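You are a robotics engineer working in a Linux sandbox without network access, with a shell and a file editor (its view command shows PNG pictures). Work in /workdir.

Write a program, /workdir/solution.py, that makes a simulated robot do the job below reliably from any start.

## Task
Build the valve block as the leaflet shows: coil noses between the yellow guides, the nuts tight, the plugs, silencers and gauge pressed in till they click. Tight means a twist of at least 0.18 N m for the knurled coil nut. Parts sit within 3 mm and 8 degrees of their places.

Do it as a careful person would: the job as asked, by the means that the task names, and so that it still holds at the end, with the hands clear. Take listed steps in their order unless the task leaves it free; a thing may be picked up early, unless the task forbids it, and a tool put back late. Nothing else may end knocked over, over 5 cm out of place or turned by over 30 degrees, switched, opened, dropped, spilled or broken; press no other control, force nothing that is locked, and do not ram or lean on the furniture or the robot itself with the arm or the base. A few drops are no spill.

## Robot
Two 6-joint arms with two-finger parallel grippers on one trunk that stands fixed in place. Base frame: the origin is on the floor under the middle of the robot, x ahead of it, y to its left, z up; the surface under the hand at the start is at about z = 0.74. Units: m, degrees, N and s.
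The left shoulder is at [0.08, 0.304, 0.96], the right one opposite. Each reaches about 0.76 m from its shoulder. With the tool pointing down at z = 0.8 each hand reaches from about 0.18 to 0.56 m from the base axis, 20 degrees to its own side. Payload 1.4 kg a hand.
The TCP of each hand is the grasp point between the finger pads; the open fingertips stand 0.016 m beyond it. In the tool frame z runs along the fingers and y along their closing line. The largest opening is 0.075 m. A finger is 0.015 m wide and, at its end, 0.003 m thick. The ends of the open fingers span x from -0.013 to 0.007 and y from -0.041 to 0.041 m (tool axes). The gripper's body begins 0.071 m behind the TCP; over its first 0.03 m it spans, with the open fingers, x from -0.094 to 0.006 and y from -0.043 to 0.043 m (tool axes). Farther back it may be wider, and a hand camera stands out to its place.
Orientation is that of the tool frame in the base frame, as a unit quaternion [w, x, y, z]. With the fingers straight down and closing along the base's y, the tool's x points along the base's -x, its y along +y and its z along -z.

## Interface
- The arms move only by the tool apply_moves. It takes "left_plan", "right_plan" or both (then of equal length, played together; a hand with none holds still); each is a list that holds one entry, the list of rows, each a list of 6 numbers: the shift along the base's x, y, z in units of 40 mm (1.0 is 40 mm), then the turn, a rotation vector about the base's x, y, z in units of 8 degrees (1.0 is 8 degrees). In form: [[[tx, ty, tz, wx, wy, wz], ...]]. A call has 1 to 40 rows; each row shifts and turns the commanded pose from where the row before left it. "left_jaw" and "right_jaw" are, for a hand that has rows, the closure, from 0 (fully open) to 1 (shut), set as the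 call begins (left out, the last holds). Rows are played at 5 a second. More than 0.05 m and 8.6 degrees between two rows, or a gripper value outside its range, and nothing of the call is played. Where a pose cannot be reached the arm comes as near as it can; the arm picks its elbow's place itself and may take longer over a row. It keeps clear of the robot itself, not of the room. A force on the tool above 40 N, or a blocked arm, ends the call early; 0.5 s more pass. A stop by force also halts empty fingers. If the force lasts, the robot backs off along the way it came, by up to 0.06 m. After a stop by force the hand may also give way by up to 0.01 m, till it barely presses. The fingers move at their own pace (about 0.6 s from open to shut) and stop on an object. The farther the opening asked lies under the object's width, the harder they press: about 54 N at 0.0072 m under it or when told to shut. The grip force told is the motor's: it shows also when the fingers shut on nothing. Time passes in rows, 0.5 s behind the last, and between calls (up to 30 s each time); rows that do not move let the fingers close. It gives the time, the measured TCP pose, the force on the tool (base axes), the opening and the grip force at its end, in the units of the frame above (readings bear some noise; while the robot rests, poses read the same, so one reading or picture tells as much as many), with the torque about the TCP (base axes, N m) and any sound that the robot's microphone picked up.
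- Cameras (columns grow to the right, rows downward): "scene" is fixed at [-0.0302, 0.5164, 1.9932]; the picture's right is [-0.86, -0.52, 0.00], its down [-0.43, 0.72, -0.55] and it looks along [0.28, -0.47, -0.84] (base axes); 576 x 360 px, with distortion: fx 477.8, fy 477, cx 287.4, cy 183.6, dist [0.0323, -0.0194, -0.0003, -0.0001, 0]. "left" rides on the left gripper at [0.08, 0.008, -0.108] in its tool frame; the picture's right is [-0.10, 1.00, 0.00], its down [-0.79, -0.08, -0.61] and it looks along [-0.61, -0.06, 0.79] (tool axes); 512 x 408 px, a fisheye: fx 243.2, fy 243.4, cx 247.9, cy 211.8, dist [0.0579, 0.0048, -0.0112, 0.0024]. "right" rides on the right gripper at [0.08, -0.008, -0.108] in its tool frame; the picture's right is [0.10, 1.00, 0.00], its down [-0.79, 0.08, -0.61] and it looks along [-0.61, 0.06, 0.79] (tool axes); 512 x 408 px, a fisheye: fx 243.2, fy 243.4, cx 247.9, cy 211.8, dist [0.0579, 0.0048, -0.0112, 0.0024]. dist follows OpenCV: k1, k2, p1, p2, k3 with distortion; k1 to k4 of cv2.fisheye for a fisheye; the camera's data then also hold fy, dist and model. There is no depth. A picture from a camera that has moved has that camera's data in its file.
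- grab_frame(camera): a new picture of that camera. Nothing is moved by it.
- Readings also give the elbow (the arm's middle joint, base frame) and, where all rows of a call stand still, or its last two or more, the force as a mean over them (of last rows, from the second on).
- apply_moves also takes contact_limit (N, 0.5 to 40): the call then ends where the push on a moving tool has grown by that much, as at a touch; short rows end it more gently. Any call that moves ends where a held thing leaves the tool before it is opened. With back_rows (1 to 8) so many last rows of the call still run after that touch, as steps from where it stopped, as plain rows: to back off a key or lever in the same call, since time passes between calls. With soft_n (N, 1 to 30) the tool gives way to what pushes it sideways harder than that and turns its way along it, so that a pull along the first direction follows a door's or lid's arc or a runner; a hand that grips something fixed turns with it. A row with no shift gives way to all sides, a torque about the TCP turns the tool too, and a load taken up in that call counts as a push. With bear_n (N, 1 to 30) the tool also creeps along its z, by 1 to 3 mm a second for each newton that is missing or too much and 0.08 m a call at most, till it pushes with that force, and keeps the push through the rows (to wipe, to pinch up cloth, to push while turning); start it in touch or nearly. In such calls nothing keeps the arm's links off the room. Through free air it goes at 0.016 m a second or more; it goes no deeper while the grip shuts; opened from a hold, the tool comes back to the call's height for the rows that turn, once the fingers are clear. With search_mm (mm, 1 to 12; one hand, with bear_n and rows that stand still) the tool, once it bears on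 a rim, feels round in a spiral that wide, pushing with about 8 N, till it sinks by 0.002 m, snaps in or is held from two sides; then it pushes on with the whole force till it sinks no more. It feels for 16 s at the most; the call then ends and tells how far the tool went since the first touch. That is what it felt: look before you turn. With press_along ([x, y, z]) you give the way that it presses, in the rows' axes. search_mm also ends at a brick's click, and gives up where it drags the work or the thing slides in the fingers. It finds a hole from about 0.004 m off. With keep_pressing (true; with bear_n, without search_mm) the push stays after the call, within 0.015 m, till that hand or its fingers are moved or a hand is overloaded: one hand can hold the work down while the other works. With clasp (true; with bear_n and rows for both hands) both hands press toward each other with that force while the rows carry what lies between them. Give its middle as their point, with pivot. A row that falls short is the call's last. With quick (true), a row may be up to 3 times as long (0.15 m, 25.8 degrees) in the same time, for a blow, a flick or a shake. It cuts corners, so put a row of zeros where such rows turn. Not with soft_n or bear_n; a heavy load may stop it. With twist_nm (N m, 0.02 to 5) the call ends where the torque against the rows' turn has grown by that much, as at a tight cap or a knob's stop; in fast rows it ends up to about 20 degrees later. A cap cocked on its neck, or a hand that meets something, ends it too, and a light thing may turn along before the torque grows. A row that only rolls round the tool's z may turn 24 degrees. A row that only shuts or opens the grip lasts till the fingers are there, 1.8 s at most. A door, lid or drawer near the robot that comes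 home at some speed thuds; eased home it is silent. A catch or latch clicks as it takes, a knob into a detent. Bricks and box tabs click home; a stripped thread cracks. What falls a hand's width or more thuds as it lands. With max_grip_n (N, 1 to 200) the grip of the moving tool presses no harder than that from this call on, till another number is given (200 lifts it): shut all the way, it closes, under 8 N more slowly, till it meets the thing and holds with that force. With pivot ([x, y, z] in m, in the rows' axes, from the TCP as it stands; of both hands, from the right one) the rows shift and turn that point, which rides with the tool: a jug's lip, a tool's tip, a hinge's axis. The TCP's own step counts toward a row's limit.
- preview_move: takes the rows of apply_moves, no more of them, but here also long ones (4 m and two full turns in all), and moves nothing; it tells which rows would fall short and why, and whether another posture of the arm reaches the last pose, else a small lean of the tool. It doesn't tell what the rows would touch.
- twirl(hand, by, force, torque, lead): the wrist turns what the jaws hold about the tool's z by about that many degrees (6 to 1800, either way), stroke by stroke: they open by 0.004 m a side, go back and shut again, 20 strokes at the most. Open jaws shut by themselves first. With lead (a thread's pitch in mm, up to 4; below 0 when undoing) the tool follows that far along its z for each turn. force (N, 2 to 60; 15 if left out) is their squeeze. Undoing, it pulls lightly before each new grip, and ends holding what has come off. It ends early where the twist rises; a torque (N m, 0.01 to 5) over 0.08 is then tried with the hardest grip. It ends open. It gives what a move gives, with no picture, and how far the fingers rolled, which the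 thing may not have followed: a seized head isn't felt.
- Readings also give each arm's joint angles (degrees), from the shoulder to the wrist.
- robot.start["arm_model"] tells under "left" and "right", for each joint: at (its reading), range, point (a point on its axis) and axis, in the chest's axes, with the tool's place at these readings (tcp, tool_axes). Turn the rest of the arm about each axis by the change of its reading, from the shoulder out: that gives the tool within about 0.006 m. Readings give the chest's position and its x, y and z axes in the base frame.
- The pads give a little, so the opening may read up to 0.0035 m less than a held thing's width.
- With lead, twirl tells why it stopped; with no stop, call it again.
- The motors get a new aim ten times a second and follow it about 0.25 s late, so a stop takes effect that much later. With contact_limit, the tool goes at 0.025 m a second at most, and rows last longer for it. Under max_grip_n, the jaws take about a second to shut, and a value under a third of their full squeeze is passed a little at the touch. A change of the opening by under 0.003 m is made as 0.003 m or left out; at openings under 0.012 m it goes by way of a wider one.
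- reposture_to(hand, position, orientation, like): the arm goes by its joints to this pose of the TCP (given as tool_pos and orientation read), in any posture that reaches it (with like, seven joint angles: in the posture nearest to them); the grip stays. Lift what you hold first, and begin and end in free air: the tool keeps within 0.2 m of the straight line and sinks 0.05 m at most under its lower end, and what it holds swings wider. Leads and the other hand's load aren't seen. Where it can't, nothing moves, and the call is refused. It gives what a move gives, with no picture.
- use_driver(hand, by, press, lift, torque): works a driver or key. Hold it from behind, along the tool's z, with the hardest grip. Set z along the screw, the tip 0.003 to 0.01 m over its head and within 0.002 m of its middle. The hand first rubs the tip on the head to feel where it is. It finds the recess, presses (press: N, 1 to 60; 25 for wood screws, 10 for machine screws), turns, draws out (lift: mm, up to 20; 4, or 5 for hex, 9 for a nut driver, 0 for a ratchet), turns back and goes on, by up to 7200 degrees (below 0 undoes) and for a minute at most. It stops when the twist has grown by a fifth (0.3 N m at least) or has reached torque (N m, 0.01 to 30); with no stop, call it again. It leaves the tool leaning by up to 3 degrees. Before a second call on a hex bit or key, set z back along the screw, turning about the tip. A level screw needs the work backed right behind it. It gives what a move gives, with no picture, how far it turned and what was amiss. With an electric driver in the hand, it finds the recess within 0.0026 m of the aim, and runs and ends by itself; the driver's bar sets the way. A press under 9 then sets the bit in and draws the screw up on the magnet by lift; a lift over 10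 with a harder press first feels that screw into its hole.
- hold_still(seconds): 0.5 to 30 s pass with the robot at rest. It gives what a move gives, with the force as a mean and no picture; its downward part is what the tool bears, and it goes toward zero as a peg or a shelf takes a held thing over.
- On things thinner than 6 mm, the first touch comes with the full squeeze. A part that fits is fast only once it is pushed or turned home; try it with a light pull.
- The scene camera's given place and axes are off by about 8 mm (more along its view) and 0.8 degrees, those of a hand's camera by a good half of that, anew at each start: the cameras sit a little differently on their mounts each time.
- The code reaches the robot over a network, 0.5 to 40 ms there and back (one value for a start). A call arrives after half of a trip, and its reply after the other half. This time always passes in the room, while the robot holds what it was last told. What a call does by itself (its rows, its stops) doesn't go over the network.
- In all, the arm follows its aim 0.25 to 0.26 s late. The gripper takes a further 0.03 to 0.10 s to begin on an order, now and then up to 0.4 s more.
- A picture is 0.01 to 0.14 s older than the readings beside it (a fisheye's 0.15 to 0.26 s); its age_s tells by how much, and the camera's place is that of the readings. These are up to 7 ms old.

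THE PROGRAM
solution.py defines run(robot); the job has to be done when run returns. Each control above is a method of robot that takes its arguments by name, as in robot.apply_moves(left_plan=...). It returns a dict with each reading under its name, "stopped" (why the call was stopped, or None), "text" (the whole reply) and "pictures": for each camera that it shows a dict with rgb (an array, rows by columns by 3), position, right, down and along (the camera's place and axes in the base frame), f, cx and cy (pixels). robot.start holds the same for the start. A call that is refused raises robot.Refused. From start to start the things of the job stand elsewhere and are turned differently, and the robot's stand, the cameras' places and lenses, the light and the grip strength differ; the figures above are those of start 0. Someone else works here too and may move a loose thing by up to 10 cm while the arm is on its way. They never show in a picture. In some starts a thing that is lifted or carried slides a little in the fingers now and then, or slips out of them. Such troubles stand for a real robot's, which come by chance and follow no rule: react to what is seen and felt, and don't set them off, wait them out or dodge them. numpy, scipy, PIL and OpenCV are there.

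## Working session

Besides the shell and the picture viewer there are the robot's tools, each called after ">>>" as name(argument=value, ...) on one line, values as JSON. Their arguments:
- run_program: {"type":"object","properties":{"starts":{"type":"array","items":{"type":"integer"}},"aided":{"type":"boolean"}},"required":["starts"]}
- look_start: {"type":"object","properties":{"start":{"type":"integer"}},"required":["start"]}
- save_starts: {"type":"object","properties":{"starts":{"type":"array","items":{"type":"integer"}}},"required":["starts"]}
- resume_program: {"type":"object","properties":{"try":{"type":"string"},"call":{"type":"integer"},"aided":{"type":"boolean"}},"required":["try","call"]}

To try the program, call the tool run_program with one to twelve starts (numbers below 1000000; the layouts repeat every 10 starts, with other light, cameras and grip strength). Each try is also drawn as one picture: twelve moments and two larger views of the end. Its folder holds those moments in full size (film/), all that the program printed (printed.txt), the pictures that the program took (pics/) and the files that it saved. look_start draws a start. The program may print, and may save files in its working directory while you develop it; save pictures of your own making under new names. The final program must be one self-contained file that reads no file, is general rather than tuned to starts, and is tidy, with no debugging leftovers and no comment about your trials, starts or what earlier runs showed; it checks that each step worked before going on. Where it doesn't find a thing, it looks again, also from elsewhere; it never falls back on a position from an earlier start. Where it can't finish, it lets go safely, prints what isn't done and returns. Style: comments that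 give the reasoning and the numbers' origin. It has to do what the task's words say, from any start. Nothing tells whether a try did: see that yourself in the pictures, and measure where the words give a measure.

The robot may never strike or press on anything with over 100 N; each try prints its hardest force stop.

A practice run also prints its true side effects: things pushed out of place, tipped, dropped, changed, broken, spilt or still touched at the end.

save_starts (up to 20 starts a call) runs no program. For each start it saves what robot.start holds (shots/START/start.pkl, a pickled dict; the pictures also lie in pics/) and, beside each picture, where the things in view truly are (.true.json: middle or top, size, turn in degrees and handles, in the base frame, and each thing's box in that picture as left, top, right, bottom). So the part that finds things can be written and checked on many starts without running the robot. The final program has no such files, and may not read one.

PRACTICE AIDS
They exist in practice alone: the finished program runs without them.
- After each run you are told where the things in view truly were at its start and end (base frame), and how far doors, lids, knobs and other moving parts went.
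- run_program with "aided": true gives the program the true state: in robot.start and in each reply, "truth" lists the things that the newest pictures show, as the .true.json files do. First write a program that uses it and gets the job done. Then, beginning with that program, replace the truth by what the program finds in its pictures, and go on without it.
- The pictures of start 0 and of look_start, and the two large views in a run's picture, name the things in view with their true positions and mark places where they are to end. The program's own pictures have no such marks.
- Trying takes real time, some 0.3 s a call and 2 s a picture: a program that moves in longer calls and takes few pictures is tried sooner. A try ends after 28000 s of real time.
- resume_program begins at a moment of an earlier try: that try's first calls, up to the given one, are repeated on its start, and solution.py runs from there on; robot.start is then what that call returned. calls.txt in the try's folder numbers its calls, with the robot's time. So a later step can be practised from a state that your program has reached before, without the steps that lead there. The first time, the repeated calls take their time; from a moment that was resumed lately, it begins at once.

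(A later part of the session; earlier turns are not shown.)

View /workdir/dev/m.png

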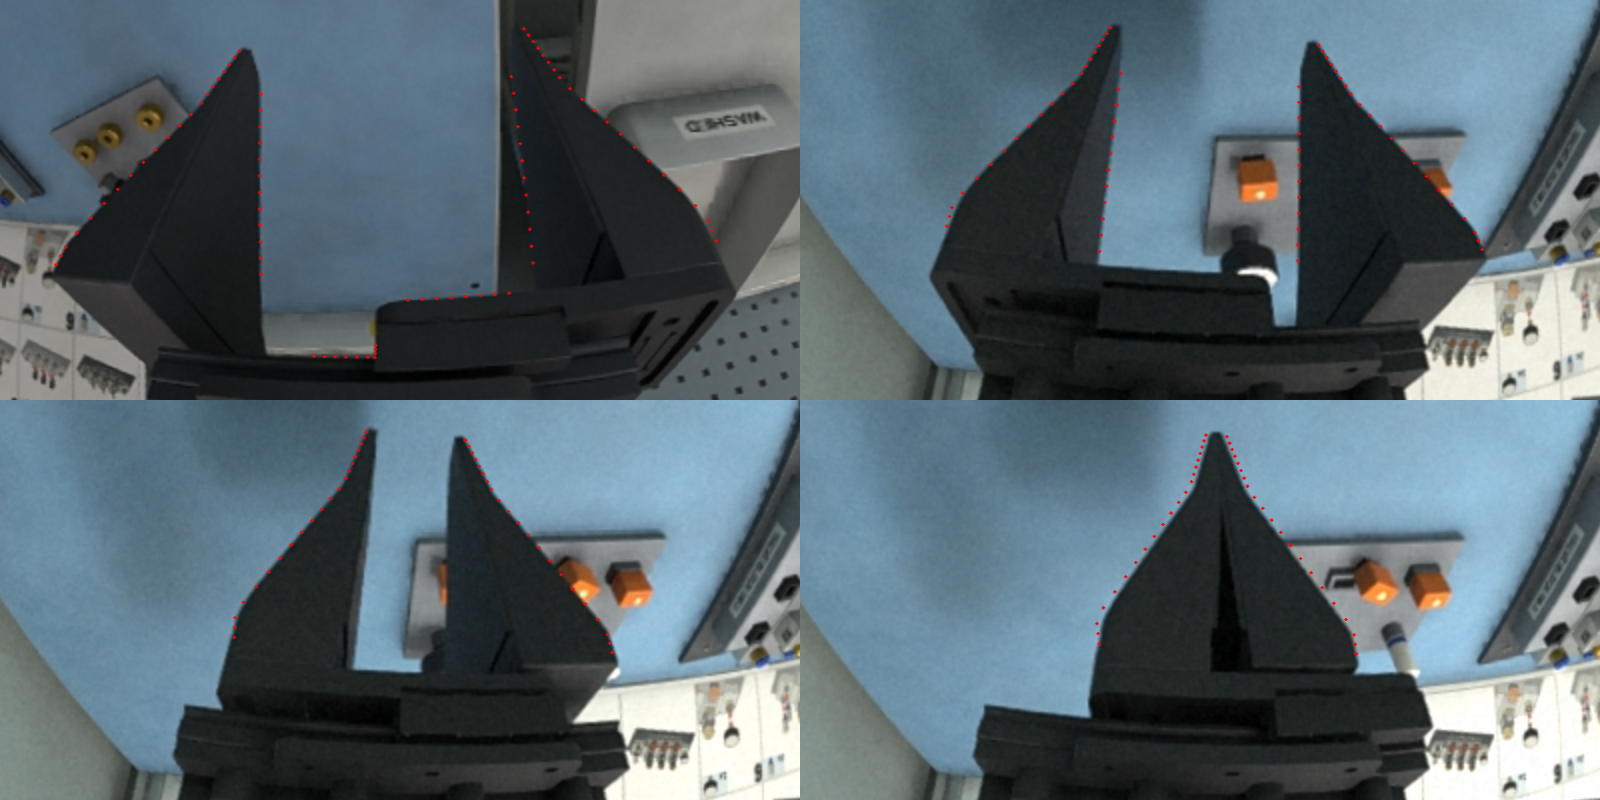

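```bash
cd /workdir && ls -la . src dev runs && cat src/10_geom.py src/20_vision.py
```

```text
.:
total 44
drwxr-xr-x  8 agent agent 4096 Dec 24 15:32 .
drwxr-xr-x 22 root  root  4096 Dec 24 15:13 ..
drwxr-xr-x  2 agent agent 4096 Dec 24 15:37 dev
drwxr-xr-x  2 agent agent 4096 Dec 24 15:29 pics
drwxr-xr-x 12 agent agent 4096 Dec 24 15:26 runs
drwxr-xr-x 22 agent agent 4096 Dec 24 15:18 shots
-rw-r--r--  1 agent agent 4495 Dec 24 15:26 solution.py
drwxr-xr-x  2 agent agent 4096 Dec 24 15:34 src
drwxr-xr-x  3 agent agent 4096 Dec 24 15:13 start0

dev:
total 5260
drwxr-xr-x 2 agent agent    4096 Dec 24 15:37 .
drwxr-xr-x 8 agent agent    4096 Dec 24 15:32 ..
-rw-r--r-- 1 agent agent    5145 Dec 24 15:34 MP.pkl
-rw-r--r-- 1 agent agent    3802 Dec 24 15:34 P10.pkl
-rw-r--r-- 1 agent agent    1294 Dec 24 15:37 PP.pkl
-rw-r--r-- 1 agent agent    1024 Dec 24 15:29 a1.py
-rw-r--r-- 1 agent agent    4018 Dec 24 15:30 ba0.py
-rw-r--r-- 1 agent agent    1582 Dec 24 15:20 base0.py
-rw-r--r-- 1 agent agent    1913 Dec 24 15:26 base1.py
-rw-r--r-- 1 agent agent    1966 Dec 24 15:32 fing0.py
-rw-r--r-- 1 agent agent    2190 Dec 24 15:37 fing1.py
-rw-r--r-- 1 agent agent    3375 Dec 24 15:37 fing2.py
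-rw-r--r-- 1 agent agent    4382 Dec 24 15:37 hand.pkl
-rw-r--r-- 1 agent agent     234 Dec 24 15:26 ids.txt
-rw-r--r-- 1 agent agent    1010 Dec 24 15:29 kin0.py
-rw-r--r-- 1 agent agent     848 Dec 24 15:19 lay.py
-rw-r--r-- 1 agent agent     854 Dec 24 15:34 lib.py
-rw-r--r-- 1 agent agent 1405633 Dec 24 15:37 m.png
-rw-r--r-- 1 agent agent    6295 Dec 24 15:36 models.py
-rw-r--r-- 1 agent agent     647 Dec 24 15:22 mont.py
-rw-r--r-- 1 agent agent     718 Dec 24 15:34 t1.py
-rw-r--r-- 1 agent agent     747 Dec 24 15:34 t2.py
-rw-r--r-- 1 agent agent    1356 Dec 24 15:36 t3.py
-rw-r--r-- 1 agent agent 2136520 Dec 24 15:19 z.png
-rw-r--r-- 1 agent agent     218 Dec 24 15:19 z.py
-rw-r--r-- 1 agent agent 1730122 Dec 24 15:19 z2.png

runs:
total 48
drwxr-xr-x 12 agent agent 4096 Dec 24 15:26 .
drwxr-xr-x  8 agent agent 4096 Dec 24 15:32 ..
drwxr-xr-x  3 agent agent 4096 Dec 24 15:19 002_start1
drwxr-xr-x  4 agent agent 4096 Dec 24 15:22 003_start0
drwxr-xr-x  4 agent agent 4096 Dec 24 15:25 004_start0
drwxr-xr-x  4 agent agent 4096 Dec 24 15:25 004_start10
drwxr-xr-x  4 agent agent 4096 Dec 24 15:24 004_start20
drwxr-xr-x  4 agent agent 4096 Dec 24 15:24 004_start30
drwxr-xr-x  4 agent agent 4096 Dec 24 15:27 005_start0
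drwxr-xr-x  4 agent agent 4096 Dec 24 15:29 005_start10
drwxr-xr-x  4 agent agent 4096 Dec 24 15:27 005_start12
drwxr-xr-x  4 agent agent 4096 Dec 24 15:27 005_start2

src:
total 32
drwxr-xr-x 2 agent agent  4096 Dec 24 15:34 .
drwxr-xr-x 8 agent agent  4096 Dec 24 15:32 ..
-rw-r--r-- 1 agent agent  1753 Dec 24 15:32 10_geom.py
-rw-r--r-- 1 agent agent 16462 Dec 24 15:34 20_vision.py
import cv2
import numpy as np
from scipy.spatial.transform import Rotation

# ---------------------------------------------------------------------------
# Geometry.  Lengths are in mm and poses are 4x4 matrices; metres appear only
# where the robot is spoken to.
# ---------------------------------------------------------------------------

UP = np.array([0.0, 0.0, 1.0])
DEG = np.pi / 180


def rotation(vector):
    return cv2.Rodrigues(np.asarray(vector, float))[0]


def rotation_vector(matrix):
    return Rotation.from_matrix(matrix).as_rotvec()


def pose(position=(0, 0, 0), matrix=None):
    out = np.eye(4)
    out[:3, 3] = position
    if matrix is not None:
        out[:3, :3] = matrix
    return out


def upright(x, y, z, yaw=0.0):
    return pose((x, y, z), rotation(UP * yaw))


def inverse(p):
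    return pose(-p[:3, :3].T @ p[:3, 3], p[:3, :3].T)


def carry(p, points):
    return np.asarray(points, float) @ p[:3, :3].T + p[:3, 3]


def nudge(six):
    """The pose of a shift (first three) and a rotation vector (last three)."""
    return pose(six[:3], rotation(six[3:6]))


def as_six(p):
    return np.r_[p[:3, 3], rotation_vector(p[:3, :3])]


def shifted(p, shift):
    return pose(shift) @ p


def turned(p, vector, about):
    """The pose p, turned by a rotation vector about a point (outer frame)."""
    r = rotation(vector)
    return pose(about - r @ about, r) @ p


def yaw_of(p):
    return np.arctan2(p[1, 0] - p[0, 1], p[0, 0] + p[1, 1])


def lean_of(p):
    return np.arccos(np.clip(p[2, 2], -1, 1))


def wrap(angle, period=2 * np.pi):
    return (angle + period / 2) % period - period / 2


def norm(v):
    return np.linalg.norm(v, axis=-1)


def unit(v):
    return v / np.maximum(norm(v), 1e-9)[..., None]


# ---------------------------------------------------------------------------
# Pictures, and things modelled as boxes and upright cylinders.
# ---------------------------------------------------------------------------

# Colours (RGB) of lit top faces once a picture is balanced on the bench top.
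COLOURS = {
    "bench": (112, 150, 182), "alu": (165, 167, 168), "steel": (110, 115, 116),
    "plate": (84, 86, 92), "grey": (116, 118, 126), "black": (40, 41, 44),
    "hole": (22, 22, 22), "yellow": (190, 155, 50), "brass": (150, 122, 48),
    "blue": (42, 85, 175), "orange": (200, 92, 42), "white": (195, 197, 194),
    "lamp": (200, 190, 130),
}
MATERIALS = list(COLOURS)
PALETTE = np.array(list(COLOURS.values()), float)
# Brightness and two colour differences; colour edges are the most telling ones.
OPPONENT = np.array([[0.33, 0.34, 0.33], [0.8, 0.0, -0.8], [-0.5, 1.0, -0.5]])


class View:
    """One picture with its lens; `pose` is the camera's place in the world."""

    def __init__(self, picture):
        self.focal = np.array([picture["f"], picture["fy"]])
        self.centre = np.array([picture["cx"], picture["cy"]])
        self.dist = np.array(picture["dist"], float)
        self.pose = pose(1000 * np.array(picture["position"]), Rotation.from_matrix(
            np.c_[picture["right"], picture["down"], picture["along"]]).as_matrix())
        rgb = picture["rgb"].astype(np.float32)
        rows, columns = np.indices(rgb.shape[:2])
        # The fisheye's corners are black beyond this radius.
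        self.lens = np.hypot(columns - self.centre[0], rows - self.centre[1]) < 262
        self.free = self.lens.copy()
        self.rgb = rgb * (PALETTE[0] / self._bench_colour(rgb)).astype(np.float32)
        self.image = cv2.GaussianBlur(self.rgb, (0, 0), 0.6) @ OPPONENT.T.astype(np.float32)

    def _bench_colour(self, rgb):
        """The commonest bluish colour: it cancels the camera's cast and exposure."""
        pixels = cv2.blur(rgb, (5, 5))[::4, ::4][self.lens[::4, ::4]] + 1
        blueness = np.log(pixels[:, 2] / pixels[:, 0])
        light = pixels[:, 2] > 0.5 * np.percentile(pixels[:, 2], 80)
        top = np.percentile(blueness[light], 93)
        bench = pixels[light & (np.abs(blueness - top) < 0.12)]
        return np.median(bench[bench[:, 2] >= np.median(bench[:, 2])], axis=0)

    def _bent(self, angle):
        k, square = self.dist, angle * angle
        return angle * (1 + square * (k[0] + square * (k[1] + square * (k[2] + square * k[3]))))

    def project_local(self, points):
        radius = np.maximum(np.hypot(points[..., 0], points[..., 1]), 1e-9)
        angle = np.minimum(np.arctan2(radius, points[..., 2]), 1.4)
        return points[..., :2] * (self._bent(angle) / radius)[..., None] * self.focal + self.centre

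    def project(self, points):
        return self.project_local(carry(inverse(self.pose), points))

    def rays(self, pixels):
        """World directions of these pixels."""
        flat = (np.asarray(pixels, float) - self.centre) / self.focal
        radius = np.maximum(norm(flat), 1e-9)
        angles = np.linspace(0, 1.4, 400)
        angle = np.interp(radius, self._bent(angles), angles)
        local = np.concatenate([flat * (np.sin(angle) / radius)[..., None], np.cos(angle)[..., None]], -1)
        return local @ self.pose[:3, :3].T

    def on_level(self, pixels, height):
        rays = self.rays(pixels)
        eye = self.pose[:3, 3]
        return eye + rays * ((height - eye[2]) / np.minimum(rays[..., 2], -0.02))[..., None]

    def sees(self, pixels):
        """Whether these pixels lie in the picture and are not hidden by the hand."""
        u, v = np.rint(pixels[..., 0]).astype(int), np.rint(pixels[..., 1]).astype(int)
        rows, columns = self.free.shape
        inside = (u >= 2) & (u < columns - 2) & (v >= 2) & (v < rows - 2)
        return inside & self.free[np.clip(v, 0, rows - 1), np.clip(u, 0, columns - 1)]

    def sample(self, pixels, image=None):
        image = self.image if image is None else image
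        flat = pixels.reshape(-1, 2).astype(np.float32)
        # cv2.remap wants a map with short sides.
        grid = np.resize(flat, (len(flat) // 1024 + 1, 1024, 2))
        values = cv2.remap(image, grid, None, cv2.INTER_LINEAR, borderMode=cv2.BORDER_REPLICATE)
        return values.reshape(-1, *image.shape[2:])[:len(flat)].reshape(*pixels.shape[:-1], *image.shape[2:])


def box(x, y, z, material):
    return (False, (x[0], y[0], z[0]), (x[1], y[1], z[1]), material)


def slab(x, y, half_x, half_y, z, material):
    return box((x - half_x, x + half_x), (y - half_y, y + half_y), z, material)


def rod(x, y, radius, z, material):
    return (True, (x - radius, y - radius, z[0]), (x + radius, y + radius, z[1]), material)


def mark(height):
    """The z range of a flat marking, such as the mouth of a bore."""
    return (height - 0.05, height + 0.05)


class Shape:
    """A union of boxes and upright cylinders."""

    def __init__(self, solids):
        self.round = np.array([s[0] for s in solids])
        self.low = np.array([s[1] for s in solids], float)
        self.high = np.array([s[2] for s in solids], float)
        self.material = np.array([MATERIALS.index(s[3]) for s in solids])
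        self.middle, self.half = (self.low + self.high) / 2, (self.high - self.low) / 2
        self.height = self.high[:, 2].max()
        self.radius = np.where(self.round, norm(self.middle[:, :2]) + self.half[:, 0],
                               norm(np.abs(self.middle[:, :2]) + self.half[:, :2])).max()
        self._lay_edges()

    def _lay_edges(self):
        """Points along all edges, as (solid, place in its unit box, direction)."""
        rows = []
        for i, half in enumerate(self.half):
            thin = half < 0.2
            if self.round[i]:
                count = int(np.clip(half[0] * 3, 12, 40))
                for a in np.arange(count) * 2 * np.pi / count:
                    rows += [(i, np.cos(a), np.sin(a), z, -np.sin(a), np.cos(a), 0) for z in (1, -1)[:2 - thin[2]]]
                continue
            for axis in np.flatnonzero(~thin):
                b, c = (axis + 1) % 3, (axis + 2) % 3
                count = int(np.clip(half[axis] * 0.7, 2, 10) + half[axis] / 8)
                for sb in (1, -1)[:2 - thin[b]]:
                    for sc in (1, -1)[:2 - thin[c]]:
                        for along in (np.arange(count) + 1) * 2 / (count + 1) - 1:
                            place = np.zeros(3)
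                            place[[axis, b, c]] = along, sb, sc
                            rows.append((i, *place, *np.eye(3)[axis]))
        self._edges = np.array(rows, float)

    def edges(self, eye):
        """Edge points with their directions, the cylinders' outlines from `eye` included."""
        rows = [self._edges]
        for i in np.flatnonzero(self.round & (self.half[:, 2] > 1)):
            to_eye = eye[:2] - self.middle[i, :2]
            spread = np.arccos(min(self.half[i, 0] / max(norm(to_eye), 1e-6), 1))
            count = int(np.clip(self.half[i, 2] * 0.8, 1, 10))
            for a in np.arctan2(to_eye[1], to_eye[0]) + np.array([-spread, spread]):
                rows.append([(i, np.cos(a), np.sin(a), z, 0, 0, 1)
                             for z in (np.arange(count) + 1) * 2 / (count + 1) - 1])
        rows = np.vstack(rows)
        solid = rows[:, 0].astype(int)
        return self.middle[solid] + rows[:, 1:4] * self.half[solid], rows[:, 4:], solid

    def cast(self, eye, rays):
        """Distance, material and surface normal where the rays first meet the shape."""
        rays = np.where(np.abs(rays) < 1e-9, 1e-9, rays)
        a, b = (self.low - eye)[None] / rays[:, None], (self.high - eye)[None] / rays[:, None]
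        enter, leave = np.minimum(a, b), np.maximum(a, b)
        if self.round.any():
            offset = eye[:2] - self.middle[self.round, :2]
            flat = (rays[:, :2] ** 2).sum(1)[:, None]
            mid = -(rays[:, :2] @ offset.T) / flat
            square = mid ** 2 - ((offset ** 2).sum(1) - self.half[self.round, 0] ** 2) / flat
            chord = np.where(square > 0, np.sqrt(np.abs(square)), -1e6)
            enter[:, self.round, :2] = (mid - chord)[..., None]
            leave[:, self.round, :2] = (mid + chord)[..., None]
        near = np.maximum(np.maximum(enter[..., 0], enter[..., 1]), enter[..., 2])
        far = np.minimum(np.minimum(leave[..., 0], leave[..., 1]), leave[..., 2])
        near[(near > far) | (near < 0)] = np.inf
        solid, each = near.argmin(1), np.arange(len(rays))
        distance = near[each, solid]
        axis = enter[each, solid].argmax(1)
        normal = -np.eye(3)[axis] * np.sign(rays)
        wall = self.round[solid] & (axis < 2) & np.isfinite(distance)
        normal[wall] = unit((eye + rays[wall] * distance[wall, None] - self.middle[solid[wall]]) * (1, 1, 0))
        return distance, self.material[solid], normal

    def clearance(self, points):
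        """Distance from each point to the shape; below zero inside it."""
        offset = np.abs(points[:, None] - self.middle)
        gap = offset - self.half
        gap[:, self.round, 0] = norm(offset[:, self.round, :2]) - self.half[self.round, 0]
        gap[:, self.round, 1] = -1e3
        return (norm(np.maximum(gap, 0)) + np.minimum(gap.max(2), 0)).min(1)


class Body:
    """A shape at a place in the world."""

    def __init__(self, name, shape, place):
        self.name, self.shape, self.pose = name, shape, place

    @property
    def position(self):
        return self.pose[:3, 3]


def cast(view, bodies, rays):
    """Distance, material, normal and body number that these rays from the camera meet."""
    eye = view.pose[:3, 3]
    distance = np.full(len(rays), np.inf)
    material, owner = np.zeros(len(rays), int), np.full(len(rays), -1)
    normal = np.tile(UP, (len(rays), 1))
    for number, body in enumerate(bodies):
        to_middle = carry(body.pose, UP * body.shape.height / 2) - eye
        near = np.flatnonzero(norm(np.cross(rays, to_middle)) < np.hypot(body.shape.radius, body.shape.height / 2))
        if not len(near):
            continue
        turn = body.pose[:3, :3]
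        d, m, n = body.shape.cast((eye - body.position) @ turn, rays[near] @ turn)
        first = d < distance[near]
        hit = near[first]
        distance[hit], material[hit], normal[hit], owner[hit] = d[first], m[first], n[first] @ turn.T, number
    return distance, material, normal, owner


def shaded(material, normal):
    """Expected colour: the light comes from above, so walls are darker than tops."""
    return PALETTE[material] * (0.62 + 0.38 * np.clip(normal[:, 2:], 0, 1))


def visible_edges(view, body, scene):
    """The body's edge points that the camera sees, each with the colour step expected across it."""
    eye = view.pose[:3, 3]
    local, along, solid = body.shape.edges(carry(inverse(body.pose), eye))
    points = carry(body.pose, local)
    pixels = view.project(points)
    keep = np.flatnonzero(view.sees(pixels))
    keep = keep[cast(view, scene, unit(points[keep] - eye))[0] > norm(points[keep] - eye) - 0.4]
    local, along, solid, points, pixels = local[keep], along[keep], solid[keep], points[keep], pixels[keep]
    tangent = view.project(points + 0.5 * along @ body.pose[:3, :3].T) - pixels
    across = unit(tangent) @ np.array([[0.0, 1.0], [-1.0, 0.0]])
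    (d0, m0, n0, _), (d1, m1, n1, _) = (cast(view, scene, view.rays(pixels + s * across)) for s in (-1.3, 1.3))
    step = (shaded(m1, n1) - shaded(m0, n0)) @ OPPONENT.T
    # Where two flush faces of one material meet there is nothing to see.
    flush = (m0 == m1) & ((n0 * n1).sum(1) > 0.9) & (np.abs(np.minimum(d0, 1e4) - np.minimum(d1, 1e4)) < 8)
    keep = ~flush & (norm(tangent) > 0.12)
    # The sign of a step between like greys depends on the lamps, so it is left open.
    step[(m0 == m1) | (norm(step) < 35)] = 0
    return local[keep], along[keep], step[keep], solid[keep]


def seek_edges(view, pixels, across, step, reach):
    """How far each expected edge lies from its pixel, along `across`, and how clear it is (0 to 1)."""
    offsets = np.arange(-np.ceil(reach) - 1.5, np.ceil(reach) + 1.6, 0.5)
    line = pixels[:, None] + offsets[:, None] * across[:, None]
    beside = across[:, None, ::-1] * (1, -1)
    profile = sum(view.sample(line + s * beside) for s in (-1, 0, 1)) / 3
    slope = profile[:, 4:] - profile[:, :-4]
    size = norm(slope)
    agree = (slope * unit(step)[:, None]).sum(2)
    score = np.where(norm(step)[:, None] > 0, np.maximum(agree, 0) ** 2 / (size + 1e-6), 0.6 * size)
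    level = (profile[:, 4:, 0] + profile[:, :-4, 0]) / 2 + 40
    left, mid, right = score[:, :-2], score[:, 1:-1], score[:, 2:]
    clear = (mid / level[:, 1:-1]) * ((mid >= left) & (mid > right) & view.sees(line[:, 3:-3]))
    best = (np.sqrt(clear) * np.exp(-0.5 * (offsets[3:-3] / (0.8 * reach)) ** 2)).argmax(1)
    at = np.arange(len(best)), best
    fine = 0.25 * (left[at] - right[at]) / np.minimum(left[at] - 2 * mid[at] + right[at], -1e-6)
    return offsets[3:-3][best] + np.clip(fine, -0.3, 0.3), np.clip((clear[at] - 0.03) / 0.15, 0, 1)


def edge_terms(view, points, along, step, reach):
    """Pixel misses of world edge points, their clearness, and pixels per mm of motion."""
    pixels = view.project(points)
    across = unit(view.project(points + 0.5 * along) - pixels) @ np.array([[0.0, 1.0], [-1.0, 0.0]])
    miss, clear = seek_edges(view, pixels, across, step, reach)
    gain = np.stack([((view.project(points + 0.1 * e) - pixels) * across).sum(1) * 10 for e in np.eye(3)], 1)
    return miss, clear, gain


def robust_step(rows, miss, clear, reach, prior, offset):
    """Least squares for the edge misses, with outliers weighted down and a Gaussian prior."""
    change = np.zeros(rows.shape[1])
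    for width in np.geomspace(reach, max(0.3 * reach, 0.6), 5):
        # Neighbouring points share their errors, so each counts as one of 1 px.
        weight = clear / (1 + ((miss - rows @ change) / width) ** 2) ** 2
        information = rows.T @ (rows * weight[:, None])
        change = np.linalg.solve(information + prior, rows.T @ (weight * miss) - prior @ offset)
    return change, information


def fit(view, scene, free, camera_spread=None, reaches=(6, 4, 2.5, 1.5, 1.5)):
    """Move bodies, and the camera if it is given a spread, till their edges match the picture.

    `free` maps each body to be matched to the spread of its place (mm and rad, in its own
    axes; zeros hold it).  Gives each body's share of edge points that were found, their
    number, and what the picture tells about the camera's place (an information matrix).
    """
    bodies = list(free)
    spread = np.concatenate([np.zeros(6) if camera_spread is None else camera_spread, *free.values()])
    prior = np.diag(1 / np.maximum(spread, 1e-6) ** 2)
    offset = np.zeros(len(spread))
    for stage, reach in enumerate(reaches):
        if stage % 2 == 0:
            edges = [visible_edges(view, body, scene) for body in bodies]
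        rows, misses, clears = [], [], []
        for number, (body, (local, along, step, _)) in enumerate(zip(bodies, edges)):
            points, turn = carry(body.pose, local), body.pose[:3, :3]
            miss, clear, gain = edge_terms(view, points, along @ turn.T, step, reach)
            row = np.zeros((len(miss), len(spread)))
            row[:, :6] = -np.c_[gain, np.cross(points - view.pose[:3, 3], gain)]
            row[:, 6 * number + 6:6 * number + 12] = np.c_[gain @ turn, np.cross(local, gain @ turn)]
            rows.append(row), misses.append(miss), clears.append(clear)
        change, information = robust_step(np.vstack(rows), np.concatenate(misses), np.concatenate(clears),
                                          reach, prior, offset)
        offset += change
        view.pose = shifted(turned(view.pose, change[3:6], view.pose[:3, 3]), change[:3])
        for number, body in enumerate(bodies):
            body.pose = body.pose @ nudge(change[6 * number + 6:6 * number + 12])
    found = {body: ((np.abs(miss - row @ change) < 0.9) & (clear > 0.15)).sum()
             for body, row, miss, clear in zip(bodies, rows, misses, clears)}
    share = {body: found[body] / max(len(miss), 1) for body, miss in zip(bodies, misses)}
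    rest = information[6:, 6:] + prior[6:, 6:]
    return share, found, information[:6, :6] - information[:6, 6:] @ np.linalg.solve(rest, information[6:, :6])
```

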